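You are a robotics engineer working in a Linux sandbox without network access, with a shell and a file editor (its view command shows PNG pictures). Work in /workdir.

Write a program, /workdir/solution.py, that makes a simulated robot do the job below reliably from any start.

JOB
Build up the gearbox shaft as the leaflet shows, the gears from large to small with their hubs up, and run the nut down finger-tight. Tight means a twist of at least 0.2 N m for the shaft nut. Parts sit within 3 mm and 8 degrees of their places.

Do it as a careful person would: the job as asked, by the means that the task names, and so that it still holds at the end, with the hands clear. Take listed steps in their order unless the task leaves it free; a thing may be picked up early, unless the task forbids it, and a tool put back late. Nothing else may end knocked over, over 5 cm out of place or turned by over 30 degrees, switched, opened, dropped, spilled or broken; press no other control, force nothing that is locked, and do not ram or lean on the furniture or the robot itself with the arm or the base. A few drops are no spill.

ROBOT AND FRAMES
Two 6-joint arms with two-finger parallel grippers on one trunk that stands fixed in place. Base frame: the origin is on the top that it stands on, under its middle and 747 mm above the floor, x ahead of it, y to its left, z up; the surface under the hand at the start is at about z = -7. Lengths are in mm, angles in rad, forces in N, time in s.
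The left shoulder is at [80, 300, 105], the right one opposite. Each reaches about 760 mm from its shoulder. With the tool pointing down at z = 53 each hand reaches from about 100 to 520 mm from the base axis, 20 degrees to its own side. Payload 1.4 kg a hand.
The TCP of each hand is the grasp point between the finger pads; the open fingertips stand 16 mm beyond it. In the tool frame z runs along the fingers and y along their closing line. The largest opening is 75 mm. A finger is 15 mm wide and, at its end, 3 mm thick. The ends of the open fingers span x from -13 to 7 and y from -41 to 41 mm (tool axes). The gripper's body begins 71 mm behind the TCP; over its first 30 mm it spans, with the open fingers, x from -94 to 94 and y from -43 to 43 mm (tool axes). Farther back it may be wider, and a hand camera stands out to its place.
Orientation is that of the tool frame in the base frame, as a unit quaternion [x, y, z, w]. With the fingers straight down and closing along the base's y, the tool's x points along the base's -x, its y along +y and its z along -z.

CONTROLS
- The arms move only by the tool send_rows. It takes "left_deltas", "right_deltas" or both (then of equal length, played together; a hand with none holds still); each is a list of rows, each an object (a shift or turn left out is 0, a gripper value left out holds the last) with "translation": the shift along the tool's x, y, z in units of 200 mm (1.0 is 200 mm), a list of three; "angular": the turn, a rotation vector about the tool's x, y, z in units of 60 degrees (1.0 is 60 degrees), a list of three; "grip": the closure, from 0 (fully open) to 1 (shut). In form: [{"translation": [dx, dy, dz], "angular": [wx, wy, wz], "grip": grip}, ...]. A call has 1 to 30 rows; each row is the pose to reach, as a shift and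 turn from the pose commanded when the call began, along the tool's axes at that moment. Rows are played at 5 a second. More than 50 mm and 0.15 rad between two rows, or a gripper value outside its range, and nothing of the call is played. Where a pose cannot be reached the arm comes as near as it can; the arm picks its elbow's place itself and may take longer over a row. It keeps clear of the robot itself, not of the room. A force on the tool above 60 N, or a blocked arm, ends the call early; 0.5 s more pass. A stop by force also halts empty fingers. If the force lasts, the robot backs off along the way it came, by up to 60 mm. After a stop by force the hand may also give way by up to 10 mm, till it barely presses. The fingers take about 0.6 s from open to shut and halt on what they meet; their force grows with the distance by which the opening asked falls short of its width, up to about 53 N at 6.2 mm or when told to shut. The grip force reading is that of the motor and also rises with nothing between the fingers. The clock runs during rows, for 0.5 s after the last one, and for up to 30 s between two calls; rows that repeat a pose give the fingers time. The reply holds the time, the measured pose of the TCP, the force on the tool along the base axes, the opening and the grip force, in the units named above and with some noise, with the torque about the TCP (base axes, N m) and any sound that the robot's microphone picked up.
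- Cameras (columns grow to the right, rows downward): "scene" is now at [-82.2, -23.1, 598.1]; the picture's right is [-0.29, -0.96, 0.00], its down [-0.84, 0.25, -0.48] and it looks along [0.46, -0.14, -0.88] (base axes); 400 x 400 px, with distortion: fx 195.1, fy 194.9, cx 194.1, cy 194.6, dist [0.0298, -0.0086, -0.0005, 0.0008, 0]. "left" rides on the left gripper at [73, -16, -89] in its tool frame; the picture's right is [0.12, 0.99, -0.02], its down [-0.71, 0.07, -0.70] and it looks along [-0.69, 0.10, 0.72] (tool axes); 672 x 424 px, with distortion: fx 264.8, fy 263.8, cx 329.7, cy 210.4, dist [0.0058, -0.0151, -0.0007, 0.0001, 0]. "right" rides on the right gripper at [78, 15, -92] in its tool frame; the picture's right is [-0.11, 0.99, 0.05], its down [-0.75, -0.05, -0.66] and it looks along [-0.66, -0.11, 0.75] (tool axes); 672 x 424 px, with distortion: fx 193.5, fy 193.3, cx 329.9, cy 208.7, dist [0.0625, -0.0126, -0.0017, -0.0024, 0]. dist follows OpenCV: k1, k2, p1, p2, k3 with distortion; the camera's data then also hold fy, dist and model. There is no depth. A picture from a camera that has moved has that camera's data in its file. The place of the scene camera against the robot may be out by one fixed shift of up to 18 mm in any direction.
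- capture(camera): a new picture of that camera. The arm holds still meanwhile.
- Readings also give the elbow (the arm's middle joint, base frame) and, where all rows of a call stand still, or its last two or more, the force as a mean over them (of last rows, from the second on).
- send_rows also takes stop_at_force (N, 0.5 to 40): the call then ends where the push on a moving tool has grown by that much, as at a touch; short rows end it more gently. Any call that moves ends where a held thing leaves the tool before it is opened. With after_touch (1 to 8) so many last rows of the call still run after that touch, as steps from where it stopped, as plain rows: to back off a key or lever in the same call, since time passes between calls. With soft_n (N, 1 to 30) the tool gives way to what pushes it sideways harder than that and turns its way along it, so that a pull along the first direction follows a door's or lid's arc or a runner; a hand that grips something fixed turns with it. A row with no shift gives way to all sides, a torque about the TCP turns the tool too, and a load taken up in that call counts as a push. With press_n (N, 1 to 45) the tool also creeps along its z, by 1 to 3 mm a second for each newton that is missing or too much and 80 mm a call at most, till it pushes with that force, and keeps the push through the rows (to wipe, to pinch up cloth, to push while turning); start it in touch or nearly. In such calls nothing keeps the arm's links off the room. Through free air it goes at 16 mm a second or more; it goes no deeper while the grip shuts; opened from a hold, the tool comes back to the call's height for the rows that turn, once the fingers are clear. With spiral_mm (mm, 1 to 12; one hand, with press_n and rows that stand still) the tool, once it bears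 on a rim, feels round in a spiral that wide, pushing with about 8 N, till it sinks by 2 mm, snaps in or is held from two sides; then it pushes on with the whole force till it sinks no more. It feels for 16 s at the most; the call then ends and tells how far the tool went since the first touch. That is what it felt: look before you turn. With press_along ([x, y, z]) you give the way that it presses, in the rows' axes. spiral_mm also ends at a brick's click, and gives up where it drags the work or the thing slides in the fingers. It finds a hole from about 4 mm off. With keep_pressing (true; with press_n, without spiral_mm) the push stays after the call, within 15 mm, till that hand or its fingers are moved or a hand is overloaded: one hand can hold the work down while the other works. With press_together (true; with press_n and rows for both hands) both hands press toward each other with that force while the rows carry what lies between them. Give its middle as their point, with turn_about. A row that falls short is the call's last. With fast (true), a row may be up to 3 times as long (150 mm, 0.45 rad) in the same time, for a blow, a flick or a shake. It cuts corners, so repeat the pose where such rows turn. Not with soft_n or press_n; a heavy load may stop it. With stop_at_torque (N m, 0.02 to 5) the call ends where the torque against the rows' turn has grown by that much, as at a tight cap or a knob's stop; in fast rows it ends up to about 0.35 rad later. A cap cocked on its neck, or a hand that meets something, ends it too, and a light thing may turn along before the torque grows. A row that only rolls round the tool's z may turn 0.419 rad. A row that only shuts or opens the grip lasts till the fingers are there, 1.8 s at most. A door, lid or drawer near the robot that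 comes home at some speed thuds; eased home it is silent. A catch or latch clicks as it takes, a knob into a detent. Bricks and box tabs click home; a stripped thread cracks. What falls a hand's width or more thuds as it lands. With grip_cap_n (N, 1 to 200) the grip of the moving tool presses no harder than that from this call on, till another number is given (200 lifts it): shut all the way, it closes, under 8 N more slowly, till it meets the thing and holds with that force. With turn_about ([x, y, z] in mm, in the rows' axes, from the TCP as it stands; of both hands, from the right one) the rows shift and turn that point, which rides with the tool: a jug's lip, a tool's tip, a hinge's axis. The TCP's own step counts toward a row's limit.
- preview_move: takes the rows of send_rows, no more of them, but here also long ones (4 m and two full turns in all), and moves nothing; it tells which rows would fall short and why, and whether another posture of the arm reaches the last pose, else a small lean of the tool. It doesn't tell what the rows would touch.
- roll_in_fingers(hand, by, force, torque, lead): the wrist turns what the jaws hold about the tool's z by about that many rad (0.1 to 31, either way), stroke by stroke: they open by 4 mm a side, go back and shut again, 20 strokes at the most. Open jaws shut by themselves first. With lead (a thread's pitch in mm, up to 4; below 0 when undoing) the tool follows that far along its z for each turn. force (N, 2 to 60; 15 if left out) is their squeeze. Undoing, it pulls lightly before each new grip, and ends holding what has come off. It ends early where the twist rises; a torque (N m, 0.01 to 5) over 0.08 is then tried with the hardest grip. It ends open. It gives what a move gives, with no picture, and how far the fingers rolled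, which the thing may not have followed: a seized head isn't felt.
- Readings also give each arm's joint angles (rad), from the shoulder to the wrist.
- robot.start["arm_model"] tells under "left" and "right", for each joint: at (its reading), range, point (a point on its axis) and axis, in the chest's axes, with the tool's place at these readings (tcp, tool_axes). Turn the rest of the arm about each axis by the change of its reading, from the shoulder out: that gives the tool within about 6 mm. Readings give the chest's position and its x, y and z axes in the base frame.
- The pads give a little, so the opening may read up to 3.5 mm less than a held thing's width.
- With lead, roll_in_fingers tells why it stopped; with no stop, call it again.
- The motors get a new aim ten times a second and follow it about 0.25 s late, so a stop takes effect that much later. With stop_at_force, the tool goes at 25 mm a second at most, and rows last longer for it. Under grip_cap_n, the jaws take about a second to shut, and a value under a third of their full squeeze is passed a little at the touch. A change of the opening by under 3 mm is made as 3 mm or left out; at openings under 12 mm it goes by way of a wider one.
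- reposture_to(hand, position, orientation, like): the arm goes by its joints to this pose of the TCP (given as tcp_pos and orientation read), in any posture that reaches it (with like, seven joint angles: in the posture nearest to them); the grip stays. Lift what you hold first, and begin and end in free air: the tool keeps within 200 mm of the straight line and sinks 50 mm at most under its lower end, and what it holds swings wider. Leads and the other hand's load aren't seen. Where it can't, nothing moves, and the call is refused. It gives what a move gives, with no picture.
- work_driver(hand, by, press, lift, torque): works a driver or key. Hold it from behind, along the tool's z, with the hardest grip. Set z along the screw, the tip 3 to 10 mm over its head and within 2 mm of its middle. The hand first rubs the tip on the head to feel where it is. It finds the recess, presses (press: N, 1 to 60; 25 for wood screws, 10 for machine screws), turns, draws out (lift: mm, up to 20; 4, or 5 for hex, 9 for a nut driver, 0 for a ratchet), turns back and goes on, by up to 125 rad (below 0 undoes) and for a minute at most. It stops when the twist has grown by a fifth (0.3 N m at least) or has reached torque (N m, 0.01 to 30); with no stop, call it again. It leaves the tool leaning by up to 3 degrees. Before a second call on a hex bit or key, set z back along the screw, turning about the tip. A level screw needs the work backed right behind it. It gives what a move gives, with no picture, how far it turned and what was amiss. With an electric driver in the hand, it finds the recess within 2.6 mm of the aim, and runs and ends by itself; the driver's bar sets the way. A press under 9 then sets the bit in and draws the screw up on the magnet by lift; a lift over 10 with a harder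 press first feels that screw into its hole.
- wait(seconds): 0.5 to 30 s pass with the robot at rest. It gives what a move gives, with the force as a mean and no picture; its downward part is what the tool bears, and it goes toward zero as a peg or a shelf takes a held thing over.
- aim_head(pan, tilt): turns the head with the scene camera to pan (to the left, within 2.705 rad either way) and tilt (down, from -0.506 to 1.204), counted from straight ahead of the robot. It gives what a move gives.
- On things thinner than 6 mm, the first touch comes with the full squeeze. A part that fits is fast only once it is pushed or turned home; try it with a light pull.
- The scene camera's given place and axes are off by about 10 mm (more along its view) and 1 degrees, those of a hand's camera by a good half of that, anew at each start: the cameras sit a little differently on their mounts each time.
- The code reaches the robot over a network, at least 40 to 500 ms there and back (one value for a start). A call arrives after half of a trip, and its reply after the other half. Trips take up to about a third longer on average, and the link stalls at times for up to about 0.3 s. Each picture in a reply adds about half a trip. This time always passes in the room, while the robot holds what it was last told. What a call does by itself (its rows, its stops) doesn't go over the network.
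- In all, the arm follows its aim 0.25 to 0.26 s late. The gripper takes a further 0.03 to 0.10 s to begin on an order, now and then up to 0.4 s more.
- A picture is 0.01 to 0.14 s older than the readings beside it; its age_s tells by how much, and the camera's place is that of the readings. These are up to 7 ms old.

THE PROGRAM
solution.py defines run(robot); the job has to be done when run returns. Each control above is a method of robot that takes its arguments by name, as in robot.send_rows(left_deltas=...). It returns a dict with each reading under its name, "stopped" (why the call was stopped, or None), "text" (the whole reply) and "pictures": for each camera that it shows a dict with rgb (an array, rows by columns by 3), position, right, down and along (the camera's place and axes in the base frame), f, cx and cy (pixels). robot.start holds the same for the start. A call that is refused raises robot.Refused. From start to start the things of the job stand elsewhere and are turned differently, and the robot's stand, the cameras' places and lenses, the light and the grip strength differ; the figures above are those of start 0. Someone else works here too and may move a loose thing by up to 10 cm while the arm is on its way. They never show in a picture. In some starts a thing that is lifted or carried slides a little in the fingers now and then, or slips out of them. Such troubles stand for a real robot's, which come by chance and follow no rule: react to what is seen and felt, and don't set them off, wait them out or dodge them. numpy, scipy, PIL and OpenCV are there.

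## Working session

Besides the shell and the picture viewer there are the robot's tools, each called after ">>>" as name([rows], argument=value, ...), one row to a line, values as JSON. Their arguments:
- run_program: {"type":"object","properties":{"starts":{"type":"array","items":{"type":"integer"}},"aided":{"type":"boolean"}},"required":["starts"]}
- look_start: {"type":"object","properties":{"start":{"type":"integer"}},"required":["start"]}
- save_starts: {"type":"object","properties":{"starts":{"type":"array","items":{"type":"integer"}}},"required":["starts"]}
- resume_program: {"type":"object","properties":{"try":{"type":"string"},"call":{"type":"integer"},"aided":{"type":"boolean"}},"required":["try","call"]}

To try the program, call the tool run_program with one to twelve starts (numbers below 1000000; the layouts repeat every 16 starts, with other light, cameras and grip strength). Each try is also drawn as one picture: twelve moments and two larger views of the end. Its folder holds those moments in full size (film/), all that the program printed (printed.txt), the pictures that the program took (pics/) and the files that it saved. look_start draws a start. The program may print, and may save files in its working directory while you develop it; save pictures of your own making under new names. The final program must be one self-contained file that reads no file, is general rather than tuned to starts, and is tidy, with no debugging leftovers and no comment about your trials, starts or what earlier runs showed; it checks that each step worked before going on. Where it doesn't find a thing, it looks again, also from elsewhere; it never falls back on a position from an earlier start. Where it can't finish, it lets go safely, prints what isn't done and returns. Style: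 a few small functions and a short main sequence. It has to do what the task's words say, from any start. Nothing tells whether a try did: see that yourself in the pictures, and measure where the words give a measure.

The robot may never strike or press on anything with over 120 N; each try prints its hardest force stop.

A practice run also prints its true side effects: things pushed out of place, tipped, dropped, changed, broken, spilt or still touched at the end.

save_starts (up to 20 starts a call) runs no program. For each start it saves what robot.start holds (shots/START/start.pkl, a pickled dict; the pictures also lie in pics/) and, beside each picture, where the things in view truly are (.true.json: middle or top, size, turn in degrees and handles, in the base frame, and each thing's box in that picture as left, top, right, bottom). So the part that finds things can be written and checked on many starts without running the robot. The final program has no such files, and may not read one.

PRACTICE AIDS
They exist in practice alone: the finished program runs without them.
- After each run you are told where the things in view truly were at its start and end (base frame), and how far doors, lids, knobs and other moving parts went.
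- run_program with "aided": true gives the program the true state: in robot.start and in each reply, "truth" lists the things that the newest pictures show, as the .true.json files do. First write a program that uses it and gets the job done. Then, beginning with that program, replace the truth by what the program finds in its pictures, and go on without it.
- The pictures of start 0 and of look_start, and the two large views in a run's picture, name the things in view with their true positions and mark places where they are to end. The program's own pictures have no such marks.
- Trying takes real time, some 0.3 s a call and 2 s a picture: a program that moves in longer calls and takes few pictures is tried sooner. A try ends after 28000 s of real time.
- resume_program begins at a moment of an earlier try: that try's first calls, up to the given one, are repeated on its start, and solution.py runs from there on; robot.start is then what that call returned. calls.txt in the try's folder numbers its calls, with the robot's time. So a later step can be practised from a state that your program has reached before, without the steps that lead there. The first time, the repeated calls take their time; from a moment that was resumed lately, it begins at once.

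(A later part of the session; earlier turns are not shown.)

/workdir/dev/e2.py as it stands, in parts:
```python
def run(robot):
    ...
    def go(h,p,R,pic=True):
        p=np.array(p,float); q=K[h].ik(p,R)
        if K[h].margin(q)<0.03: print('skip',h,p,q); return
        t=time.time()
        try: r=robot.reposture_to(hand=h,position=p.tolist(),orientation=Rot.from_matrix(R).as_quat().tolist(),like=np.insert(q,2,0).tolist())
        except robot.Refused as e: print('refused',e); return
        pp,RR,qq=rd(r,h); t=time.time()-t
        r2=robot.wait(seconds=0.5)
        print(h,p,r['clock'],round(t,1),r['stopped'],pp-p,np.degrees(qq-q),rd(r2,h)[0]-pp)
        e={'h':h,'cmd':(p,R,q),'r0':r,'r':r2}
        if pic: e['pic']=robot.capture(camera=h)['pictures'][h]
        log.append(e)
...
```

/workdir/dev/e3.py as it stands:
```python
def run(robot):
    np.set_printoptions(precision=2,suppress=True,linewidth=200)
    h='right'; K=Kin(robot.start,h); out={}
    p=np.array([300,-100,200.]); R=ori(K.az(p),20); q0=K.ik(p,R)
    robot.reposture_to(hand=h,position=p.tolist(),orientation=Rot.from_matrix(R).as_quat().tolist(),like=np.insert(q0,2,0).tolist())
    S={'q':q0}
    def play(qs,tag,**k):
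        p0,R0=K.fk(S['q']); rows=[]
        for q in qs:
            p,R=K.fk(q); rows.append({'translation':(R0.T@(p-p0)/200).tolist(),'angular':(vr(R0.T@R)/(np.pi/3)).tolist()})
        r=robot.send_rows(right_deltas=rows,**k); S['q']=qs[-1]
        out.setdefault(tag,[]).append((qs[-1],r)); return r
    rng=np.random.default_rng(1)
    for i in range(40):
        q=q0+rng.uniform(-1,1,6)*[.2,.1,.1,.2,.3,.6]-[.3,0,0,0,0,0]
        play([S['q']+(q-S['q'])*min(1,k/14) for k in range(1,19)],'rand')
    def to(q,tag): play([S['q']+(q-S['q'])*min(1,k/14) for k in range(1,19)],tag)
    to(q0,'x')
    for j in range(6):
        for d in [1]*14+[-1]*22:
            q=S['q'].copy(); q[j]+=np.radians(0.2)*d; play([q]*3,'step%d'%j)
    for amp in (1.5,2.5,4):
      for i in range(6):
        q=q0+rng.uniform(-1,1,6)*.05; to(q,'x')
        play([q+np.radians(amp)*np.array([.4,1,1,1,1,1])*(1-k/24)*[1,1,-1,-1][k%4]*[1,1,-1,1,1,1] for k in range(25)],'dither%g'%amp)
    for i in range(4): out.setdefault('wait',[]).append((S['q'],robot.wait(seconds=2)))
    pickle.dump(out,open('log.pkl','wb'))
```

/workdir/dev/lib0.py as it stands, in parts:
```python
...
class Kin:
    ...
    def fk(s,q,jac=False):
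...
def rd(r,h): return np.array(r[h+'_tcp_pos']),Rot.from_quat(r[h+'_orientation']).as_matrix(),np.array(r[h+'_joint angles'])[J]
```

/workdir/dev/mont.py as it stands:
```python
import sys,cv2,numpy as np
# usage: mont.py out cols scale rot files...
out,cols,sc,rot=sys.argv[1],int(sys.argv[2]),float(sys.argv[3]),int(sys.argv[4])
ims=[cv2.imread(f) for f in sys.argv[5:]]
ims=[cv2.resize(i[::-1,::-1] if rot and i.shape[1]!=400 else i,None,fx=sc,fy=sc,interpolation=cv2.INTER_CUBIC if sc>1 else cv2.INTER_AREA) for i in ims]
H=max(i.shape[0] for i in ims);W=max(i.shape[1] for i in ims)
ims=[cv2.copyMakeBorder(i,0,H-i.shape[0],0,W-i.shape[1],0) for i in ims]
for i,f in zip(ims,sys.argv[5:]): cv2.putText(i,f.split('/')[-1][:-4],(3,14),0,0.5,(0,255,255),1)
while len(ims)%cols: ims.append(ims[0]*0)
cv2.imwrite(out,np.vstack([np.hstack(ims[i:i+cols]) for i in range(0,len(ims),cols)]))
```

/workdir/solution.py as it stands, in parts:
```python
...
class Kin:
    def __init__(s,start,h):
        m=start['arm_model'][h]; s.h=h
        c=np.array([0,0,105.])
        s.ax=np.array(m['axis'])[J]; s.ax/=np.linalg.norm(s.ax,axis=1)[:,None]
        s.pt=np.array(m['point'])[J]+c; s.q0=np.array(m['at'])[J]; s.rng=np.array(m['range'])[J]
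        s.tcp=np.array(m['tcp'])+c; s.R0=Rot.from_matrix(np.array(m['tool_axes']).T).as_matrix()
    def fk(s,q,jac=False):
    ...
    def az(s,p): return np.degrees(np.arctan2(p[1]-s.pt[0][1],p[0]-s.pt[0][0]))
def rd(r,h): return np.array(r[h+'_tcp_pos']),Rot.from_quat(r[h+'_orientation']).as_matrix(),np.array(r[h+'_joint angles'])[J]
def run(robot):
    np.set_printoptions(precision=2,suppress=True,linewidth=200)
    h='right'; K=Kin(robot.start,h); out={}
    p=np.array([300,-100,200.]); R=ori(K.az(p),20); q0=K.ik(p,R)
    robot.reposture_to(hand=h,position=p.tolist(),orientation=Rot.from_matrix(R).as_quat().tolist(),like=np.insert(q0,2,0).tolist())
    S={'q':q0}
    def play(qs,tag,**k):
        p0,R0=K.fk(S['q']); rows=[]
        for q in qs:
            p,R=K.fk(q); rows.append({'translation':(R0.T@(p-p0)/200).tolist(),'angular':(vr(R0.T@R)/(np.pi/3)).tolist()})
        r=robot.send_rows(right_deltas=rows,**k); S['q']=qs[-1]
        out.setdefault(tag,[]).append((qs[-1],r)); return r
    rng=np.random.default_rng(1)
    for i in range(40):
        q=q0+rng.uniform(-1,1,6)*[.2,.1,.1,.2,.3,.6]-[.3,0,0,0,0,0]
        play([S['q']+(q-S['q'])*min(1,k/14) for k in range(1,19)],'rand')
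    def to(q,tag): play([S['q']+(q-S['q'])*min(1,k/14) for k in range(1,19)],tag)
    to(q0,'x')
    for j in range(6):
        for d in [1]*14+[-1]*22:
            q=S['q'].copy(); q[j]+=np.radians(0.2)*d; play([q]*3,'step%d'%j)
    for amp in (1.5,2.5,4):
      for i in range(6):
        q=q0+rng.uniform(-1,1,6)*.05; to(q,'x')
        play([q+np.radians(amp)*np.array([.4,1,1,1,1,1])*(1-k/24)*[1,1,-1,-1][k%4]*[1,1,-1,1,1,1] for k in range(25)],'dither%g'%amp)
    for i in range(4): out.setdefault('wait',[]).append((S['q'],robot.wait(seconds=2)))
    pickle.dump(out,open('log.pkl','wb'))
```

```bash
cd /workdir && sed -i 's/for amp in (1.5,2.5,4)/for amp in (1.5,2.2)/' dev/e3.py && cat dev/lib0.py dev/e3.py > solution.py
cat > dev/an3.py <<'E'
import sys; sys.path.insert(0,'dev')
from lib0 import *
np.set_printoptions(precision=2,suppress=True,linewidth=250)
O=pickle.load(open(sys.argv[1]+'/log.pkl','rb')); K=Kin(pickle.load(open('shots/2/start.pkl','rb')),'right')
E=np.array([np.degrees(rd(r,'right')[2]-q) for q,r in O['rand']]); D=np.sign(np.diff([q for q,r in O['rand']],axis=0))
for a in (slice(0,13),slice(13,26),slice(26,39)):
    f=np.array([np.polyfit(D[a,j],E[1:][a,j],1) for j in range(6)]); print('lag',f[:,0],'bias',f[:,1])
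T=np.array([K.fk(rd(r,'right')[2],True)[2].T@np.r_[np.array(r['right_contact_force'])/1000,r['right_ft_torque']] for q,r in O['rand']])
print('kp',np.array([np.polyfit(np.radians(E[:,j]),T[:,j],1) for j in range(6)]).T)
for j in range(6):
    q=np.degrees([rd(r,'right')[2][j] for q,r in O['step%d'%j]]); print(j,' '.join('%.1f'%x for x in q-np.degrees(O['step%d'%j][0][0][j])+0.2))
for k in O:
    if k.startswith(('dith','wait')):
        print(k)
        for q,r in O[k][:4]: print('  ',np.degrees(rd(r,'right')[2]-q),rd(r,'right')[0]-K.fk(q)[0],r['right_contact_force'],r['clock'])
E
```

```text
(no output)
```

>>> run_program(starts=[18], aided=true)

```text
start 18: the program ran to its end; ended at 580 s after 286 calls; force stops 0; side effects: none; picture: runs/006_start18/film.png
truly, at the start (base frame, mm): large ball bearing middle [117.0, -35.0, 5.0], turned -84.0 degrees; large gear middle [432.0, 218.0, 8.0], turned -47.0 degrees; medium splined gear middle [219.0, -21.0, 8.0], turned -143.0 degrees; brass selector sleeve middle [361.0, 57.0, 6.0], turned -5.0 degrees; medium plain gear middle [276.0, 192.0, 8.0], turned -69.0 degrees; small gear middle [408.0, -137.0, 8.0], turned 125.0 degrees; black spacer middle [214.0, -206.0, 5.0], turned 64.0 degrees; small ball bearing middle [371.0, -285.0, 4.0], turned 76.0 degrees; shaft washer middle [275.0, -96.0, 18.0], turned -90.0 degrees; shaft nut middle [223.0, 59.0, 3.0], turned 158.0 degrees; toothed steel plate middle [410.0, 423.0, 18.0], turned -74.0 degrees; toothed steel plate middle [293.0, 422.0, 18.0], turned -90.0 degrees; clutch spring middle [408.0, 530.0, 24.0], turned -83.0 degrees; knurled spring nut middle [307.0, 533.0, 19.0], turned -104.0 degrees; clutch spring middle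 [362.0, 560.0, 24.0], turned -93.0 degrees; brass thrust button middle [459.0, 572.0, 12.0], turned -90.0 degrees
truly, at the end (base frame, mm): large ball bearing middle [117.0, -35.0, 5.0], turned -84.0 degrees; large gear middle [432.0, 218.0, 8.0], turned -47.0 degrees; medium splined gear middle [219.0, -21.0, 8.0], turned -143.0 degrees; brass selector sleeve middle [361.0, 57.0, 6.0], turned -5.0 degrees; medium plain gear middle [276.0, 192.0, 8.0], turned -69.0 degrees; small gear middle [408.0, -137.0, 8.0], turned 125.0 degrees; black spacer middle [214.0, -206.0, 5.0], turned 64.0 degrees; small ball bearing middle [371.0, -285.0, 4.0], turned 76.0 degrees; shaft washer middle [275.0, -96.0, 18.0], turned -90.0 degrees; shaft nut middle [223.0, 59.0, 3.0], turned 158.0 degrees; toothed steel plate middle [410.0, 423.0, 18.0], turned -74.0 degrees; toothed steel plate middle [293.0, 422.0, 18.0], turned -90.0 degrees; clutch spring middle [408.0, 530.0, 24.0], turned -83.0 degrees; knurled spring nut middle [307.0, 533.0, 19.0], turned -104.0 degrees; clutch spring middle [362.0, 560.0, 24.0], turned -93.0 degrees; brass thrust button middle [459.0, 572.0, 12.0], turned -90.0 degrees
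```

```bash
cd /workdir; python3 dev/an3.py runs/006_start18
```

```text
lag [-0.32 -1.   -0.76 -0.79 -0.85 -0.72] bias [-0.    0.15  0.25  0.05 -0.02 -0.04]
lag [-0.33 -0.86 -0.85 -0.71 -0.79 -0.79] bias [ 0.06 -0.03  0.29 -0.15  0.04  0.02]
lag [-0.35 -0.95 -0.82 -0.66 -0.7  -0.84] bias [-0.03  0.08  0.16  0.03 -0.13  0.03]
kp [[32.81  2.25 65.73 -2.97  2.25  4.65]
 [ 0.01  0.03 -0.16 -0.04 -0.01  0.01]]
0 -0.2 0.0 0.0 0.3 0.3 0.7 1.0 1.2 1.5 1.6 1.9 2.1 2.3 2.3 2.3 2.3 2.2 2.1 2.0 2.0 1.8 1.7 1.4 1.3 1.0 0.9 0.6 0.4 0.1 -0.1 -0.2 -0.5 -0.7 -1.0 -1.2 -1.4
1 1.0 1.0 1.0 1.0 1.0 1.0 1.0 1.1 1.1 1.1 1.6 1.6 1.6 2.2 2.2 2.2 2.2 2.2 2.2 2.2 2.2 2.0 2.0 2.0 2.0 1.6 1.6 1.2 1.2 0.7 0.7 0.7 0.0 0.0 -0.0 -0.8
2 0.7 0.7 0.7 0.7 0.7 0.9 0.9 0.9 1.3 1.5 1.8 1.8 1.9 2.1 2.1 2.1 2.1 2.1 2.1 2.1 2.1 2.1 2.1 2.1 1.9 1.5 1.5 1.3 1.1 0.7 0.7 0.3 0.3 0.0 -0.4 -0.4
3 0.3 0.3 0.3 0.3 0.4 0.4 0.4 0.8 0.8 1.2 1.2 1.6 1.6 2.2 2.2 2.2 2.2 2.2 2.0 2.2 2.0 2.0 1.8 1.8 1.4 1.4 1.0 1.0 0.6 0.6 0.0 0.0 -0.4 -0.6 -0.6 -0.8
4 0.5 0.6 0.6 0.6 0.7 0.7 0.7 1.0 1.0 1.3 1.3 1.5 1.7 1.8 1.8 1.8 1.8 1.8 1.7 1.7 1.7 1.7 1.6 1.5 1.3 1.2 1.2 1.0 0.8 0.8 0.3 0.0 0.0 -0.3 -0.4 -0.4
5 -0.4 -0.4 -0.3 0.3 0.3 0.3 0.7 0.7 1.2 1.2 1.6 1.6 2.2 2.2 2.2 2.2 2.1 2.1 2.1 2.1 2.1 2.0 2.0 2.0 1.4 1.4 1.1 1.1 0.8 0.6 0.3 0.3 0.1 -0.1 -0.4 -0.7
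dither1.5
   [-0.02  0.04  0.49 -0.3   0.07 -0.13] [ 0.34 -0.13 -2.51] [2.2, 0.8, 1.0] 459.9
   [-0.08 -0.    0.67 -0.3   0.21 -0.02] [ 0.02 -1.54 -2.99] [0.4, -0.4, -0.6] 469.8
   [ 0.03 -0.22  0.76 -0.28  0.13 -0.  ] [-0.97 -1.1  -2.73] [0.8, 0.8, -0.1] 479.7
   [ 0.04 -0.04  0.6  -0.15  0.03 -0.06] [-0.7  -0.77 -1.96] [1.4, 0.4, 0.7] 489.7
dither2.2
   [-0.02  0.09  0.64 -0.32  0.1   0.05] [-0.25 -0.69 -3.32] [1.1, 1.6, 1.2] 519.5
   [-0.04 -0.11  0.67 -0.11 -0.02 -0.08] [-1.22 -0.91 -2.75] [0.0, 0.9, 0.2] 529.4
   [-0.09 -0.03  0.72 -0.21  0.1   0.04] [-0.59 -1.09 -3.18] [0.8, 1.0, -0.2] 539.4
   [-0.01 -0.11  0.63 -0.27  0.1   0.03] [-0.39 -0.88 -2.24] [1.1, 0.4, 0.1] 549.3
wait
   [-0.07 -0.18  0.81 -0.28  0.15  0.06] [-0.79 -1.54 -3.13] [-0.6, -0.1, -0.1] 571.8
   [-0.07 -0.18  0.81 -0.28  0.15  0.06] [-0.79 -1.54 -3.13] [0.9, 0.0, 0.0] 574.5
   [-0.07 -0.18  0.81 -0.28  0.15  0.06] [-0.79 -1.54 -3.13] [0.7, 0.1, 0.0] 577.1
   [-0.07 -0.18  0.81 -0.28  0.15  0.06] [-0.79 -1.54 -3.13] [0.0, 0.3, 0.4] 579.8
```

```bash
mkdir -p /workdir/src && cd /workdir/src && cat > a_base.py <<'E'
"""Builds up the gearbox shaft in the leaflet's order and runs the nut down."""
import itertools

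import cv2
import numpy as np
from scipy import ndimage
from scipy.optimize import least_squares
from scipy.spatial.transform import Rotation

DEG = np.pi / 180
UP = np.array([0.0, 0.0, 1.0])
JOINTS = [0, 1, 3, 4, 5, 6]                                   # the readings that are real joints
LAG = np.array([0.35, 0.8, 0.8, 0.68, 0.72, 0.72]) * DEG      # friction stops a joint this short


class Trouble(Exception):
    """A step did not work."""


# ---------------------------------------------------------------- geometry

def rot(vector):
    return cv2.Rodrigues(np.asarray(vector, float))[0]


def rotvec(matrix):
    return Rotation.from_matrix(matrix).as_rotvec()


def axes(*columns):
    return Rotation.from_matrix(np.array(columns).T).as_matrix()


def facing(yaw, lean):
    """Tool axes with the fingers down, then leaning by `lean` toward the heading `yaw`."""
    return rot([0, 0, yaw]) @ rot([0, -lean, 0]) @ np.diag([-1.0, 1.0, -1.0])


def wrap(angle, period=2 * np.pi):
    return (angle + period / 2) % period - period / 2


def norm(v):
    return np.linalg.norm(v, axis=-1)


def to_segment(points, a, b):
    a, b = np.asarray(a, float), np.asarray(b, float)
    t = np.clip((points - a) @ (b - a) / ((b - a) @ (b - a)), 0, 1)
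    return norm(points - a - t[:, None] * (b - a))


# ---------------------------------------------------------------- arms

class Room:
    """What the arms have to keep clear of."""

    def __init__(self):
        self.table = -5.0       # height of the top, measured by calibrate()
        self.back = 455.0       # x up to which the top is free of leaflets
        self.posts = []         # upright things: (x, y, radius, top)

    def gap(self, points, radii, floor):
        height = points[:, 2] - self.table
        gaps = [height - floor, (self.back + 0.36 * height - points[:, 0]) * 0.94,
                norm(points[:, :2]) - 40]
        for x, y, radius, top in self.posts + [(60, 300, 48, 130), (60, -300, 48, 130)]:
            aside, above = norm(points[:, :2] - (x, y)) - radius, points[:, 2] - top
            gaps.append(np.hypot(np.maximum(aside, 0), np.maximum(above, 0)))
        return (np.min(gaps, 0) - radii).min()


class Arm:
    """One arm, driven joint by joint so that friction and sag can be made up for."""

    def __init__(self, robot, side, room):
        self.robot, self.side, self.room = robot, side, room
        model, chest = robot.start["arm_model"][side], np.round(robot.start["chest position"])
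        self.axes = np.array(model["axis"])[JOINTS]
        self.axes /= norm(self.axes)[:, None]
        self.points = np.array(model["point"])[JOINTS] + chest
        self.home, self.limits = np.array(model["at"])[JOINTS], np.array(model["range"])[JOINTS]
        self.tcp, self.tool = model["tcp"] + chest, axes(*model["tool_axes"])
        picture = robot.start["pictures"][side]
        self.mount = (self.tool.T @ (picture["position"] - self.tcp),
                      self.tool.T @ axes(picture["right"], picture["down"], picture["along"]))
        self.errors = np.zeros(12)      # joint zeros, shift and turn of the camera on its mount
        self.sag = np.zeros(6)          # what the load adds to the command
        self.sense = np.ones(6)         # the way each joint last moved
        self.command = None
        self.read(robot.start)

    def chain(self, q):
        """TCP, tool axes, Jacobian and joint places at these angles."""
        turn, shift, directions, places = np.eye(3), np.zeros(3), [], []
        for axis, point, angle in zip(self.axes, self.points, q - self.home):
            directions.append(turn @ axis)
            places.append(turn @ point + shift)
            turn = turn @ rot(axis * angle)
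            shift = places[-1] - turn @ point
        tcp, places, directions = turn @ self.tcp + shift, np.array(places), np.array(directions)
        return tcp, turn @ self.tool, np.hstack([np.cross(directions, tcp - places), directions]).T, places

    def invert(self, tcp, tool, q):
        for _ in range(30):
            at, turned, jacobian, _ = self.chain(q)
            miss = np.r_[tcp - at, rotvec(tool @ turned.T)]
            if norm(miss[:3]) < 0.005 and norm(miss[3:]) < 2e-5:
                return q
            step = np.linalg.lstsq(jacobian, miss, rcond=None)[0]
            q = q + step * min(1, 0.4 / np.abs(step).max())
        return None

    def pose(self, q=None):
        """Where the tool truly is at these readings."""
        return self.chain((self.q if q is None else q) + self.errors[:6])[:2]

    def camera(self, q):
        tcp, tool = self.pose(q)
        return tcp + tool @ (self.mount[0] + self.errors[6:9]), tool @ rot(self.errors[9:]) @ self.mount[1]

    def heading(self, point):
        return np.arctan2(point[1] - self.points[0, 1], point[0] - self.points[0, 0])

    def slack(self, q):
        """How far the nearest joint is from its end, or the elbow from stretched."""
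        return min((q - self.limits[:, 0]).min(), (self.limits[:, 1] - q).min(), q[2] - 0.4)

    def solve(self, tcp, tool, near=None):
        """The readings at which the tool truly has this pose, or None."""
        if near is None:
            swing = self.heading(tcp)
            roll = wrap(np.arctan2(-tool[0, 1], tool[1, 1]) - swing)
            near = self.home + np.r_[swing * self.axes[0, 2], 0, 0, 0, 0, roll * self.axes[5, 2]]
        q = self.invert(np.asarray(tcp, float), tool, near + self.errors[:6])
        if q is None or self.slack(q - self.errors[:6]) < 0.035:
            return None
        return q - self.errors[:6]

    def balls(self, q, load=0.0):
        """Balls that cover the hand, its load, the wrist and the forearm."""
        tcp, tool, _, places = self.chain(q + self.errors[:6])
        half, eye = self.width / 2, self.mount[0]
        hand = [(-44, 0, -130, 38), (*eye, 24), (eye[0] / 2, eye[1], -108, 18), (0, 0, 8, 8)]
        for s in (-1, 1):
            hand += [(0, s * (half + 1), 8, 8), (-10, s * (half + 5), -25, 17),
                     (-25, s * (half + 12), -60, 30), (-44, s * 35, -88, 40)]
        hand = np.array(hand)
        rim = [tcp + (load * np.cos(a), load * np.sin(a), -12) for a in np.arange(8) * np.pi / 4]
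        points = np.vstack([tcp + hand[:, :3] @ tool.T, rim, places[3:], (places[2] + 2 * places[3]) / 3])
        return points, np.r_[hand[:, 3], [4] * 8, 42, 35, 40, 35], places

    def gap(self, q, floor=24.0, load=0.0):
        points, radii, places = self.balls(q, load)
        own = (to_segment(points[:-4], places[1], places[2]) - radii[:-4] - 36).min()
        return min(own, self.room.gap(points, radii, floor))

    def read(self, reply):
        self.reply = reply
        q = np.array(reply[self.side + "_joint angles"])[JOINTS]
        tcp, _, jacobian, _ = self.chain(q)
        shift = jacobian[:3]
        self.q = q + shift.T @ np.linalg.solve(shift @ shift.T + 150 ** 2 * np.eye(3), reply[self.side + "_tcp_pos"] - tcp)
        self.width = reply[self.side + "_width"]

    def anchor(self):
        """Commands the pose that the arm has, so that the command is known."""
        tcp, tool = self.chain(self.q + self.sag)[:2]
        self.command = self.q + self.sag
        self.read(self.robot.reposture_to(
            hand=self.side, position=tcp.tolist(), orientation=Rotation.from_matrix(tool).as_quat().tolist(),
            like=np.insert(self.command, 2, 0).tolist()))

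    def play(self, commands, width=None, **options):
        """Sends joint commands as rows; `width` is the opening asked of the fingers."""
        for first in range(0, len(commands), 30):
            if self.command is None:
                self.anchor()
            origin, frame = self.chain(self.command)[:2]
            rows = []
            for q in commands[first:first + 30]:
                self.command = np.clip(q, self.limits[:, 0] + 0.004, self.limits[:, 1] - 0.004)
                tcp, tool = self.chain(self.command)[:2]
                rows.append({"translation": (frame.T @ (tcp - origin) / 200).tolist(),
                             "angular": (rotvec(frame.T @ tool) / (60 * DEG)).tolist()})
                if width is not None:
                    rows[-1]["grip"] = float(np.clip(1 - width / 75, 0, 1))
            self.read(self.robot.send_rows(**{self.side + "_deltas": rows}, **options))
            if self.reply["stopped"] or "out of reach" in self.reply["text"]:
                why = self.reply["stopped"] or "out of reach"
                self.anchor()
                raise Trouble(f"the {self.side} arm stopped: {why}")

    def follow(self, path, rest=3, width=None):
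        """Runs through joint readings, each joint commanded ahead by its friction."""
        commands, last = [], self.q
        for q in path:
            moved = np.abs(q - last) > 0.1 * DEG
            self.sense, last = np.where(moved, np.sign(q - last), self.sense), np.where(moved, q, last)
            commands.append(q + self.sag + LAG * self.sense)
        self.play(commands + commands[-1:] * rest, width)

    def between(self, a, b, step=30.0):
        probes = [self.chain(a + (b - a) * t)[:2] for t in np.linspace(0, 1, 5)]
        need = max(max(norm(p[0] - o[0]) / step, norm(rotvec(p[1].T @ o[1])) / 0.085)
                   for o, p in zip(probes, probes[1:]))
        return list(np.linspace(a, b, int(4 * need) + 2)[1:])

    def line(self, tcp, tool=None, step=10.0, start=None):
        """Joint readings along a straight move of the tool."""
        q = self.q if start is None else start
        origin, frame = self.pose(q)
        turn = np.zeros(3) if tool is None else rotvec(tool @ frame.T)
        count = int(max(norm(tcp - origin) / step, norm(turn) / 0.08)) + 1
        path = []
        for t in np.arange(1, count + 1) / count:
            q = self.solve(origin + (tcp - origin) * t, rot(turn * t) @ frame, q)
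            if q is None:
                raise Trouble(f"the {self.side} arm cannot reach that far")
            path.append(q)
        return path

    def route(self, goal, load=0.0):
        """Corners of a path through free air, or None."""
        least = min(12.0, self.gap(self.q, load=load) - 1, self.gap(goal, load=load) - 1)

        def free(a, b):
            return all(self.gap(q, load=load) >= least for q in self.between(a, b, 15.0))

        def raised(q):
            tucked = np.r_[q[0], -0.1, 1.4, 1.0, np.pi / 2, 0.0]
            return [q, q - [0, 0.2, 0, 0, 0, 0], q - [0, 0.35, 0.1, 0, 0, 0], q - [0, 0.1, 0.5, 0, 0, 0],
                    np.r_[tucked[:3], q[3:]], tucked]

        starts = [q for q in raised(self.q) if q is self.q or self.slack(q) > 0.03 and free(self.q, q)]
        ends = [q for q in raised(goal) if q is goal or self.slack(q) > 0.03 and free(q, goal)]
        for a, b in sorted(itertools.product(starts, ends),
                           key=lambda ab: norm(ab[0] - self.q) + norm(ab[1] - ab[0]) + norm(goal - ab[1])):
            if free(a, b):
                return [self.q, a, b, goal]
        return None

    def travel(self, goal, load=0.0, width=None):
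        corners = self.route(goal, load)
        if corners is None:
            raise Trouble(f"no free way for the {self.side} arm")
        path = [q for a, b in zip(corners, corners[1:]) for q in self.between(a, b)]
        self.follow(path, width=width)

    def fingers(self, width, rows=4, **options):
        if self.command is None:
            self.anchor()
        self.play([self.command] * rows, width, **options)

    def park(self):
        self.travel(np.r_[0.0, -0.1, 1.5, 1.1, np.pi / 2, 0.0])

    def look(self):
        return View(self.robot.capture(camera=self.side)["pictures"][self.side], self)


# ---------------------------------------------------------------- pictures

class View:
    """A picture with its camera; a hand camera is placed by its arm's calibration."""

    def __init__(self, picture, arm=None):
        self.rgb, self.arm = np.asarray(picture["rgb"], np.uint8), arm
        self.focal = np.array([picture["f"], picture.get("fy", picture["f"])])
        self.middle = np.array([picture["cx"], picture["cy"]])
        self.dist = np.array(picture.get("dist", np.zeros(5)), float)
        self.eye = np.array(picture["position"], float)
        self.frame = axes(picture["right"], picture["down"], picture["along"])
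        if arm:
            tool = self.frame @ arm.mount[1].T
            self.q, self.width = arm.invert(self.eye - tool @ arm.mount[0], tool, arm.q), arm.width
            self.place()

    def place(self):
        self.eye, self.frame = self.arm.camera(self.q)

    def project(self, points):
        local = (points - self.eye) @ self.frame
        depth = np.maximum(local[..., 2], 1e-3)
        x, y = local[..., 0] / depth, local[..., 1] / depth
        r2 = np.minimum(x * x + y * y, 3.2)
        k1, k2, p1, p2, k3 = self.dist
        gain = 1 + r2 * (k1 + r2 * (k2 + r2 * k3))
        cross = 2 * np.clip(p1 * y + p2 * x, -0.02, 0.02)
        return np.stack([x * (gain + cross) + p2 * r2, y * (gain + cross) + p1 * r2], -1) * self.focal + self.middle

    def sample(self, image, points, border=cv2.BORDER_REPLICATE):
        """The image's values where a 2-D array of points appears."""
        pixels = np.clip(self.project(points), -9, 3000).astype(np.float32)
        return cv2.remap(image, pixels, None, cv2.INTER_LINEAR, borderMode=border)

    def unblocked(self, margin):
        """1 where the picture shows something other than the own hand."""
        mask = np.zeros(self.rgb.shape[:2], np.uint8)
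        cv2.circle(mask, tuple(int(c) for c in self.middle), int(1.55 * self.focal[0]), 1, -1)
        tcp, tool = self.arm.pose(self.q)
        finger = np.array([(2, 0, 16), (2, 3, 16), (-4, 0, 16), (-4, 3, 16), (8, 0, -68), (8, 22, -68),
                           (-60, 0, -68), (-60, 22, -68)]) + (0, self.width / 2, 0)
        body = np.array(list(itertools.product((6, -80), (-75, 75), (-71, -110))))
        for solid in (finger, finger * (1, -1, 1), body):
            cv2.fillConvexPoly(mask, cv2.convexHull(self.project(tcp + solid @ tool.T).astype(np.int32)), 0)
        return cv2.erode(mask, np.ones((2 * margin + 1,) * 2, np.uint8), borderValue=0).astype(np.float32)

    def grey(self, blur=0.6):
        return np.log(cv2.GaussianBlur(self.rgb.mean(2, dtype=np.float32), (0, 0), blur) + 12)


def table_grid(cell, z):
    """Points over the working area, rows along x and columns along y."""
    x, y = np.meshgrid(np.arange(0, 540, cell), np.arange(-560, 440, cell), indexing="ij")
    return np.stack([x, y, np.full(x.shape, z)], -1).astype(np.float32)


def blur(image, sigma):
    return cv2.GaussianBlur(image, (0, 0), sigma)


E
cat > b_calib.py <<'E'
# ---------------------------------------------------------------- survey and calibration

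def greenness(rgb):
    r, g, b = np.moveaxis(np.log(rgb.astype(np.float32) + 8), -1, 0)
    over_red, over_blue = g - r, g - b
    return np.minimum(over_red - np.median(over_red), 3 * (over_blue - np.median(over_blue)) + 0.5)


def green_plates(rgb, grid):
    """Middles of the green plates in a top view."""
    cell = grid[1, 0, 0] - grid[0, 0, 0]
    mask = ndimage.binary_closing(greenness(rgb) > 0.22, iterations=int(5 / cell))
    labels, count = ndimage.label(ndimage.binary_opening(mask, iterations=int(5 / cell)))
    patches = [grid[labels == k + 1][:, :2] for k in range(count)]
    return [patch for patch in patches if len(patch) * cell ** 2 > 1500]


def viewpoint(arm, target, rng, distance, tilt=35 * DEG):
    """A free posture from which the hand's camera sees the target beside the fingers."""
    for _ in range(400):
        tool = facing(arm.heading(target) + rng.uniform(-1.9, 1.9), rng.uniform(-50, 12) * DEG)
        tool = tool @ rot([rng.uniform(-25, 25) * DEG, 0, 0])
        sight = tool @ arm.mount[1] @ (0, -0.37, 0.93)
        if -sight[2] < np.cos(tilt):
            continue
        q = arm.solve(target - sight * rng.uniform(*distance) - tool @ arm.mount[0], tool)
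        if q is not None and arm.slack(q) > 0.08 and arm.gap(q) > 25:
            return q
    return None


def survey(arm, targets, rng, distance=(190, 290)):
    """Pictures of each target from varied postures."""
    todo = [q for q in (viewpoint(arm, target, rng, distance) for target in targets) if q is not None]
    views = []
    while todo:
        q = todo.pop(int(np.argmin([norm(q - arm.q) for q in todo])))
        try:
            arm.travel(q)
            views.append(arm.look())
        except Trouble:
            continue
    return views


def texture(view, grid, bare):
    """The fine pattern of the table as seen from above, and where it is valid."""
    grey = view.sample(view.grey(0.6 * (grid[1, 0, 0] - grid[0, 0, 0])), grid)
    valid = view.sample(view.unblocked(8 if bare else 20), grid, cv2.BORDER_CONSTANT) > 0.99
    valid &= view.eye[2] - grid[..., 2] > 0.5 * norm(grid - view.eye.astype(np.float32))
    fine = blur(grey, 1)
    if bare:
        edges = (np.abs(fine - blur(grey, 2.5)) > 0.035).astype(np.uint8)
        valid &= cv2.dilate(edges, np.ones((5, 5), np.uint8)) == 0
    valid = cv2.erode(valid.astype(np.uint8), np.ones((11, 11), np.uint8))
    return np.clip(fine - blur(grey, 4), -0.04, 0.04) * valid, cv2.blur(valid * 100, (33, 33)) > 80


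def peak(scores, least):
    """Offset of a clear correlation peak from the middle, or None."""
    u, v = np.unravel_index(scores.argmax(), scores.shape)
    if scores[u, v] < least or min(u, v) == 0 or max(u, v) == len(scores) - 1:
        return None
    c = scores[u - 1:u + 2, v - 1:v + 2]
    mixed = (c[2, 2] + c[0, 0] - c[2, 0] - c[0, 2]) / 4
    bend = -np.array([[c[2, 1] + c[0, 1] - 2 * c[1, 1], mixed], [mixed, c[1, 2] + c[1, 0] - 2 * c[1, 1]]])
    if np.linalg.eigvalsh(bend)[0] < 0.025:
        return None
    return np.array([u, v]) - len(scores) // 2 + np.linalg.solve(bend, [c[2, 1] - c[0, 1], c[1, 2] - c[1, 0]]) / 2


def match_texture(views, table, cell, reach, bare):
    """Spots of the table seen in two views: the views' numbers and the rays in their cameras."""
    grid = table_grid(cell, table)
    maps = [texture(view, grid, bare) for view in views]
    pairs, rays, half, rng = [], [], 16, np.random.default_rng(0)
    far = half + reach
    for a, b in itertools.product(*(range(far, n - far, 24 // cell) for n in grid.shape[:2])):
        seeing = rng.permutation([k for k, (_, valid) in enumerate(maps) if valid[a, b]])
        for i, j in [*zip(seeing, seeing[1:]), *zip(seeing, seeing[2:])]:
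            shift = peak(cv2.matchTemplate(maps[j][0][a - far:a + far + 1, b - far:b + far + 1],
                                           maps[i][0][a - half:a + half + 1, b - half:b + half + 1],
                                           cv2.TM_CCOEFF_NORMED), 0.6)
            if shift is not None:
                pairs.append((i, j))
                rays.append([(grid[a, b] - views[i].eye) @ views[i].frame,
                             (grid[a, b] + np.r_[shift * cell, 0] - views[j].eye) @ views[j].frame])
    return np.array(pairs), np.array(rays)


def calibrate(arms, views, room):
    """Finds the joints' zeros, the cameras' mounts and the table's height that make all views agree."""
    spread = np.r_[np.tile(np.r_[np.array([1, 1, 1.5, 3, 3, 3]) * DEG, 4, 4, 4, [0.6 * DEG] * 3], len(arms)), 15]

    def misses(x):
        for k, arm in enumerate(arms):
            arm.errors = (x * spread)[12 * k:12 * k + 12]
        room.table = x[-1] * spread[-1]
        for view in views:
            view.place()
        eyes = np.array([view.eye for view in views])[pairs]
        sights = np.einsum("nkij,nkj->nki", np.array([view.frame for view in views])[pairs], rays)
        lengths = (room.table - eyes[..., 2:]) / sights[..., 2:]
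        spots = (eyes + sights * lengths)[..., :2]
        return (spots[:, 0] - spots[:, 1]) / lengths.mean(1)

    x = np.r_[np.concatenate([arm.errors for arm in arms]), room.table] / spread
    for cell, reach, bare, noise in ((2, 24, False, 4.0), (2, 8, False, 2.0), (1, 10, True, 1.0), (1, 4, True, 0.6)):
        pairs, rays = match_texture(views, room.table, cell, reach, bare)
        if len(pairs) < 60:
            raise Trouble("the pictures of the table do not overlap enough")
        for loose in (6, 3, 1.5, 1):
            weights = 0.3 / np.hypot(noise * loose, norm(misses(x)))[:, None]
            x = least_squares(lambda y: np.r_[(misses(y) * weights).ravel(), y], x, max_nfev=4).x
        miss = np.median(norm(misses(x)))
        note("calib", len(pairs), miss, room.table)
    if miss > 1.2:
        raise Trouble("the pictures of the table do not agree")


E
cat > z_dev.py <<'E'


import pickle, time, traceback
_LOG = []
_NOTES = open("notes.txt", "w")
_N = [0]
np.set_printoptions(precision=2, suppress=True, linewidth=220, legacy="1.25")


def note(*a):
    print(f"[{_N[0]}]", *[round(float(x), 2) if isinstance(x, (float, np.floating)) else x for x in a], file=_NOTES, flush=True)


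class Spy:
    def __init__(self, robot):
        self.robot, self.start, self.Refused = robot, robot.start, robot.Refused
        self.truth = {t["name"]: t for t in robot.start.get("truth", [])}

    def __getattr__(self, name):
        def call(**k):
            r = getattr(self.robot, name)(**k)
            _N[0] += 1
            self.truth.update({t["name"]: t for t in r.get("truth", [])})
            if r.get("stopped") or "sound" in r["text"] or "out of reach" in r["text"]:
                note("REPLY", name, [l for l in r["text"].split("\n") if not l.startswith(("left_", "right_", "chest", "head"))])
            _LOG.append((name, {a: b for a, b in k.items() if "deltas" not in a}, {a: b for a, b in r.items() if a != "pictures"}))
            return r
        return call


_VIEWS = []
_look = Arm.look


def _spy_look(self):
    v = _look(self)
    v.n = _N[0]
    v.k = len(_VIEWS)
    _VIEWS.append(v)
    return v


Arm.look = _spy_look


def plain(o, skip=("robot", "room", "arm", "reply", "arms")):
    return {k: v for k, v in vars(o).items() if k not in skip and not k.startswith("_")}


_run = run


def run(robot):
    t = time.process_time()
    try:
        _run(Spy(robot))
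    except Exception:
        note(traceback.format_exc())
        raise
    finally:
        note("cpu", time.process_time() - t, "views", len(_VIEWS))
        arms = {v.arm.side: v.arm for v in _VIEWS}
        pickle.dump({"log": _LOG, "views": [dict(plain(v), side=v.arm.side, rgb=cv2.imencode(".png", v.rgb)[1]) for v in _VIEWS],
                     "arms": {s: plain(a) for s, a in arms.items()},
                     "room": plain(_VIEWS[0].arm.room) if _VIEWS else None}, open("log.pkl", "wb"))
E
cat > ../dev/e4.py <<'E'
def prepare(robot):
    room = Room()
    arms = [Arm(robot, side, room) for side in ("left", "right")]
    scene = View(robot.start["pictures"]["scene"])
    grid = table_grid(2, room.table + 8)
    for patch in green_plates(scene.sample(scene.rgb, grid), grid):
        room.posts.append((*patch.mean(0), 45, 175))
    note(room.posts)
    rng = np.random.default_rng(0)
    views = []
    for arm in arms:
        arm.fingers(0, 1)
        arm.park()
    for arm, ys in zip(arms, ((10, 130, 260), (-20, -150, -280, -420))):
        targets = [np.array([x, y, room.table]) for x in (130, 270, 410) for y in ys]
        views += survey(arm, targets * 2, rng)
        arm.park()
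    calibrate(arms, views, room)
    for arm in arms:
        note(arm.side, arm.errors[:6] / DEG, arm.errors[6:9], arm.errors[9:] / DEG)
    return room, arms, views, rng

def run(robot):
    room, arms, views, rng = prepare(robot)
    L, R = arms
    for a in arms:
        a.travel(a.solve([300, 250 * np.sign(a.points[0, 1]), 110], facing(0, -12 * DEG)))
        for w in (0, 37.5, 75):
            a.fingers(w); note('fingers', a.side, w, a.look().k)
        a.fingers(0); a.park()
    for a in arms:
        for n, t in list(robot.truth.items()):
            if any(w in n for w in ('clutch', 'toothed', 'knurled', 'thrust', 'leaflet', 'friction')): continue
            if (t['centre'][1] > 0) != (a is L) or t['centre'][1] > 350: continue
            vs = survey(a, [np.array(t['centre'])] * 4, rng, (140, 175))
            note(n, t['centre'], t['size'], t['yaw'], [v.k for v in vs])
        s = max(room.posts, key=lambda p: p[1])
        note('shaft', [v.k for v in survey(a, [np.array([s[0], s[1], 150])] * 4, rng, (120, 200))])
        for yaw in (-1, -0.5, 0, 0.5, 1):
            for lean, z in ((20, 205), (45, 205)):
                T = facing(a.heading(s) + yaw, lean * DEG)
                q = a.solve(np.array([s[0], s[1], z]) + T[:, 0] * [1, 1, 0] * (0 if lean == 20 else 20), T)
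                if q is not None:
                    a.travel(q); note('top', a.side, yaw, lean, a.look().k)
        a.park()
E
cd .. && cat src/a_base.py src/b_calib.py dev/e4.py src/z_dev.py > solution.py
```

```text
(no output)
```

>>> run_program(starts=[2], aided=true)

```text
start 2: the program crashed; ended at 126 s after 65 calls; force stops 0; side effects: none; picture: runs/007_start2/film.png
truly, at the start (base frame, mm): large ball bearing middle [117.0, -35.0, 5.0], turned -84.0 degrees; large gear middle [432.0, 218.0, 8.0], turned -47.0 degrees; medium splined gear middle [219.0, -21.0, 8.0], turned -143.0 degrees; brass selector sleeve middle [361.0, 57.0, 6.0], turned -5.0 degrees; medium plain gear middle [276.0, 192.0, 8.0], turned -69.0 degrees; small gear middle [408.0, -137.0, 8.0], turned 125.0 degrees; black spacer middle [214.0, -206.0, 5.0], turned 64.0 degrees; small ball bearing middle [371.0, -285.0, 4.0], turned 76.0 degrees; shaft washer middle [275.0, -96.0, 18.0], turned -90.0 degrees; shaft nut middle [223.0, 59.0, 3.0], turned 158.0 degrees; toothed steel plate middle [410.0, 423.0, 18.0], turned -74.0 degrees; toothed steel plate middle [293.0, 422.0, 18.0], turned -90.0 degrees; clutch spring middle [408.0, 530.0, 24.0], turned -83.0 degrees; knurled spring nut middle [307.0, 533.0, 19.0], turned -104.0 degrees; clutch spring middle [362.0, 560.0, 24.0], turned -93.0 degrees; brass thrust button middle [459.0, 572.0, 12.0], turned -90.0 degrees
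truly, at the end (base frame, mm): large ball bearing middle [117.0, -35.0, 5.0], turned -84.0 degrees; large gear middle [432.0, 218.0, 8.0], turned -47.0 degrees; medium splined gear middle [219.0, -21.0, 8.0], turned -143.0 degrees; brass selector sleeve middle [361.0, 57.0, 6.0], turned -5.0 degrees; medium plain gear middle [276.0, 192.0, 8.0], turned -69.0 degrees; small gear middle [408.0, -137.0, 8.0], turned 125.0 degrees; black spacer middle [214.0, -206.0, 5.0], turned 64.0 degrees; small ball bearing middle [371.0, -285.0, 4.0], turned 76.0 degrees; shaft washer middle [275.0, -96.0, 18.0], turned -90.0 degrees; shaft nut middle [223.0, 59.0, 3.0], turned 158.0 degrees; toothed steel plate middle [410.0, 423.0, 18.0], turned -74.0 degrees; toothed steel plate middle [293.0, 422.0, 18.0], turned -90.0 degrees; clutch spring middle [408.0, 530.0, 24.0], turned -83.0 degrees; knurled spring nut middle [307.0, 533.0, 19.0], turned -104.0 degrees; clutch spring middle [362.0, 560.0, 24.0], turned -93.0 degrees; brass thrust button middle [459.0, 572.0, 12.0], turned -90.0 degrees
Traceback (most recent call last):
  File "solution.py", line 543, in run
    _run(Spy(robot))
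    ~~~~^^^^^^^^^^^^
  File "solution.py", line 466, in run
    room, arms, views, rng = prepare(robot)
                             ~~~~~~~^^^^^^^
  File "solution.py", line 458, in prepare
    views += survey(arm, targets * 2, rng)
             ~~~~~~^^^^^^^^^^^^^^^^^^^^^^^
  File "solution.py", line 361, in survey
    arm.travel(q)
    ~~~~~~~~~~^^^
  File "solution.py", line 248, in travel
    self.follow(path, width=width)
    ~~~~~~~~~~~^^^^^^^^^^^^^^^^^^^
  File "solution.py", line 201, in follow
    self.play(commands + commands[-1:] * rest, width)
    ~~~~~~~~~^^^^^^^^^^^^^^^^^^^^^^^^^^^^^^^^^^^^^^^^
  File "solution.py", line 188, in play
    self.read(self.robot.send_rows(**{self.side + "_deltas": rows}, **options))
              ~~~~~~~~~~~~~~~~~~~~^^^^^^^^^^^^^^^^^^^^^^^^^^^^^^^^^^^^^^^^^^^^
  File "solution.py", line 508, in call
    r = getattr(self.robot, name)(**k)
Refused: row 1 steps farther than a row can; nothing moved
```

```bash
cd /workdir; cat runs/007*/notes.txt | cut -c1-200
```

```text
[0] [(323.62778, -100.208435, 45, 175), (308.95178, 7.3364325, 45, 175)]
[59] REPLY send_rows ['clock: 117.4', "right joints allow a turn about the tool's z of: [0.698, -3.491]", 'the right forearm leant on something, up to 27 N', 'stops so far: 1', 'stopped in row 4 (righ
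[64] Traceback (most recent call last):
  File "solution.py", line 543, in run
    _run(Spy(robot))
    ~~~~^^^^^^^^^^^^
  File "solution.py", line 466, in run
    room, arms, views, rng = prepare(robot)
                             ~~~~~~~^^^^^^^
  File "solution.py", line 458, in prepare
    views += survey(arm, targets * 2, rng)
             ~~~~~~^^^^^^^^^^^^^^^^^^^^^^^
  File "solution.py", line 361, in survey
    arm.travel(q)
    ~~~~~~~~~~^^^
  File "solution.py", line 248, in travel
    self.follow(path, width=width)
    ~~~~~~~~~~~^^^^^^^^^^^^^^^^^^^
  File "solution.py", line 201, in follow
    self.play(commands + commands[-1:] * rest, width)
    ~~~~~~~~~^^^^^^^^^^^^^^^^^^^^^^^^^^^^^^^^^^^^^^^^
  File "solution.py", line 188, in play
    self.read(self.robot.send_rows(**{self.side + "_deltas": rows}, **options))
              ~~~~~~~~~~~~~~~~~~~~^^^^^^^^^^^^^^^^^^^^^^^^^^^^^^^^^^^^^^^^^^^^
  File "solution.py", line 508, in call
    r = getattr(self.robot, name)(**k)
           ~~~~~~~~~~~~^^
Refused: row 1 steps farther than a row can; nothing moved

[64] cpu 4.29 views 27
```

```bash
cd /workdir; grep REPLY runs/007*/notes.txt; python3 -c "
import pickle
L=pickle.load(open('runs/007_start2/log.pkl','rb'))['log']
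for n,k,r in L[54:]:
    print(n,r.get('right_tcp_pos'),r.get('right_joint angles'),r.get('right_elbow'),r.get('right_contact_force'))
"; ls runs/007*/film; python3 dev/mont.py dev/o.png 3 1 0 $(ls runs/007*/film/* | tail -3)
```

```text
[59] REPLY send_rows ['clock: 117.4', "right joints allow a turn about the tool's z of: [0.698, -3.491]", 'the right forearm leant on something, up to 27 N', 'stops so far: 1', 'stopped in row 4 (right hand): the arm was blocked; the commanded pose is now the measured one']
send_rows [248.6, -403.2, 143.8] [-0.609, -0.356, 0.0, 2.037, 1.353, 1.689, 1.787] [0.9, -259.0, 351.8] [-2.0, 1.0, -2.8]
capture None None None None
send_rows [329.6, -437.4, 104.9] [-0.815, -0.11, 0.0, 2.142, 0.826, 1.185, 1.292] [54.0, -293.9, 367.0] [0.5, 2.2, 3.2]
capture None None None None
send_rows [330.3, -425.8, 103.5] [-0.798, -0.075, 0.0, 2.115, 0.88, 1.157, 1.267] [60.1, -300.2, 367.9] [0.4, 0.0, 2.1]
reposture_to [331.3, -426.5, 102.9] [-0.796, -0.077, 0.0, 2.121, 0.867, 1.157, 1.267] [60.1, -300.2, 367.9] [-1.3, 1.3, -0.7]
send_rows [408.9, -319.0, 94.8] [-0.204, 0.288, 0.0, 1.628, 1.07, 1.401, 0.597] [152.9, -319.0, 358.2] [-5.3, 0.5, -1.8]
capture None None None None
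send_rows [375.7, -420.3, 152.6] [-0.565, 0.433, 0.0, 1.248, 1.491, 1.211, 0.223] [170.0, -370.0, 344.7] [-1.8, 16.8, -4.0]
capture None None None None
00_0s.png
01_11s.png
02_18s.png
03_33s.png
04_49s.png
05_56s.png
06_71s.png
07_78s.png
08_94s.png
09_107s.png
10_116s.png
11_126s.png
```

View /workdir/dev/o.png

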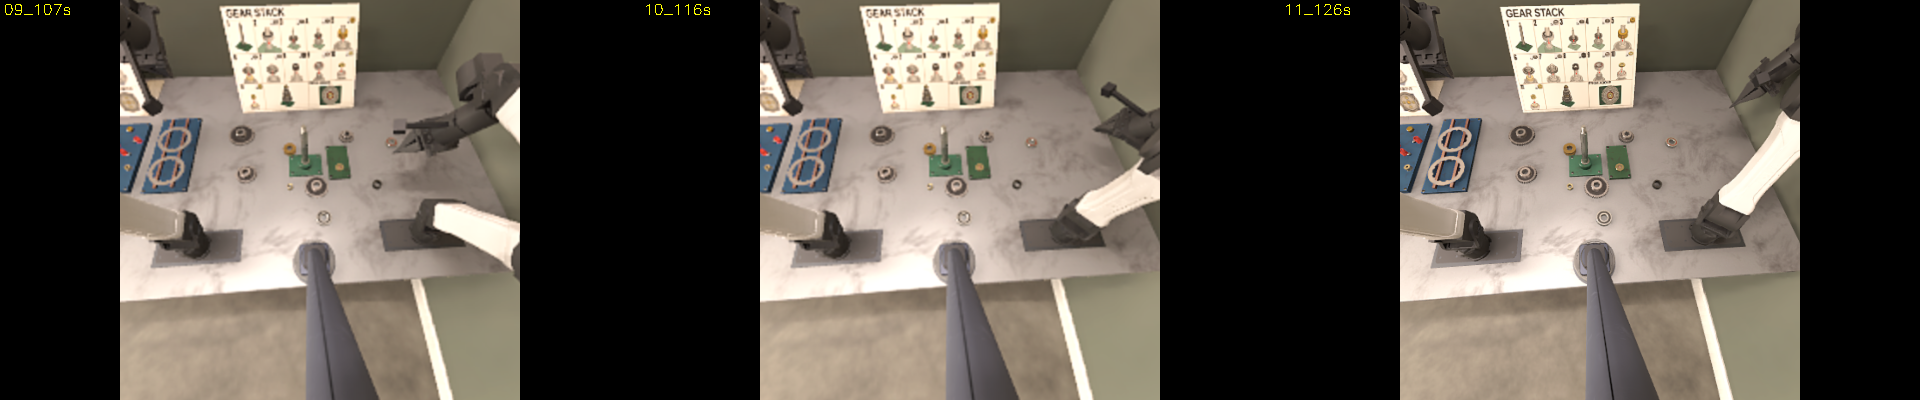

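```bash
cd /workdir && python3 - <<'E'
import re
f='src/a_base.py'; s=open(f).read()
s=s.replace("""        self.posts = [] ""","""        self.side = 440.0       # |y| up to which it is free of walls
        self.posts = [] """)
s=s.replace("norm(points[:, :2]) - 40]","self.side - np.abs(points[:, 1]), norm(points[:, :2]) - 40]")
open(f,'w').write(s)
f='dev/e4.py'; s=open(f).read()
s=s.replace("-280, -420","-280, -400")
open(f,'w').write(s)
E
cat src/a_base.py src/b_calib.py dev/e4.py src/z_dev.py > solution.py
```

```text
(no output)
```

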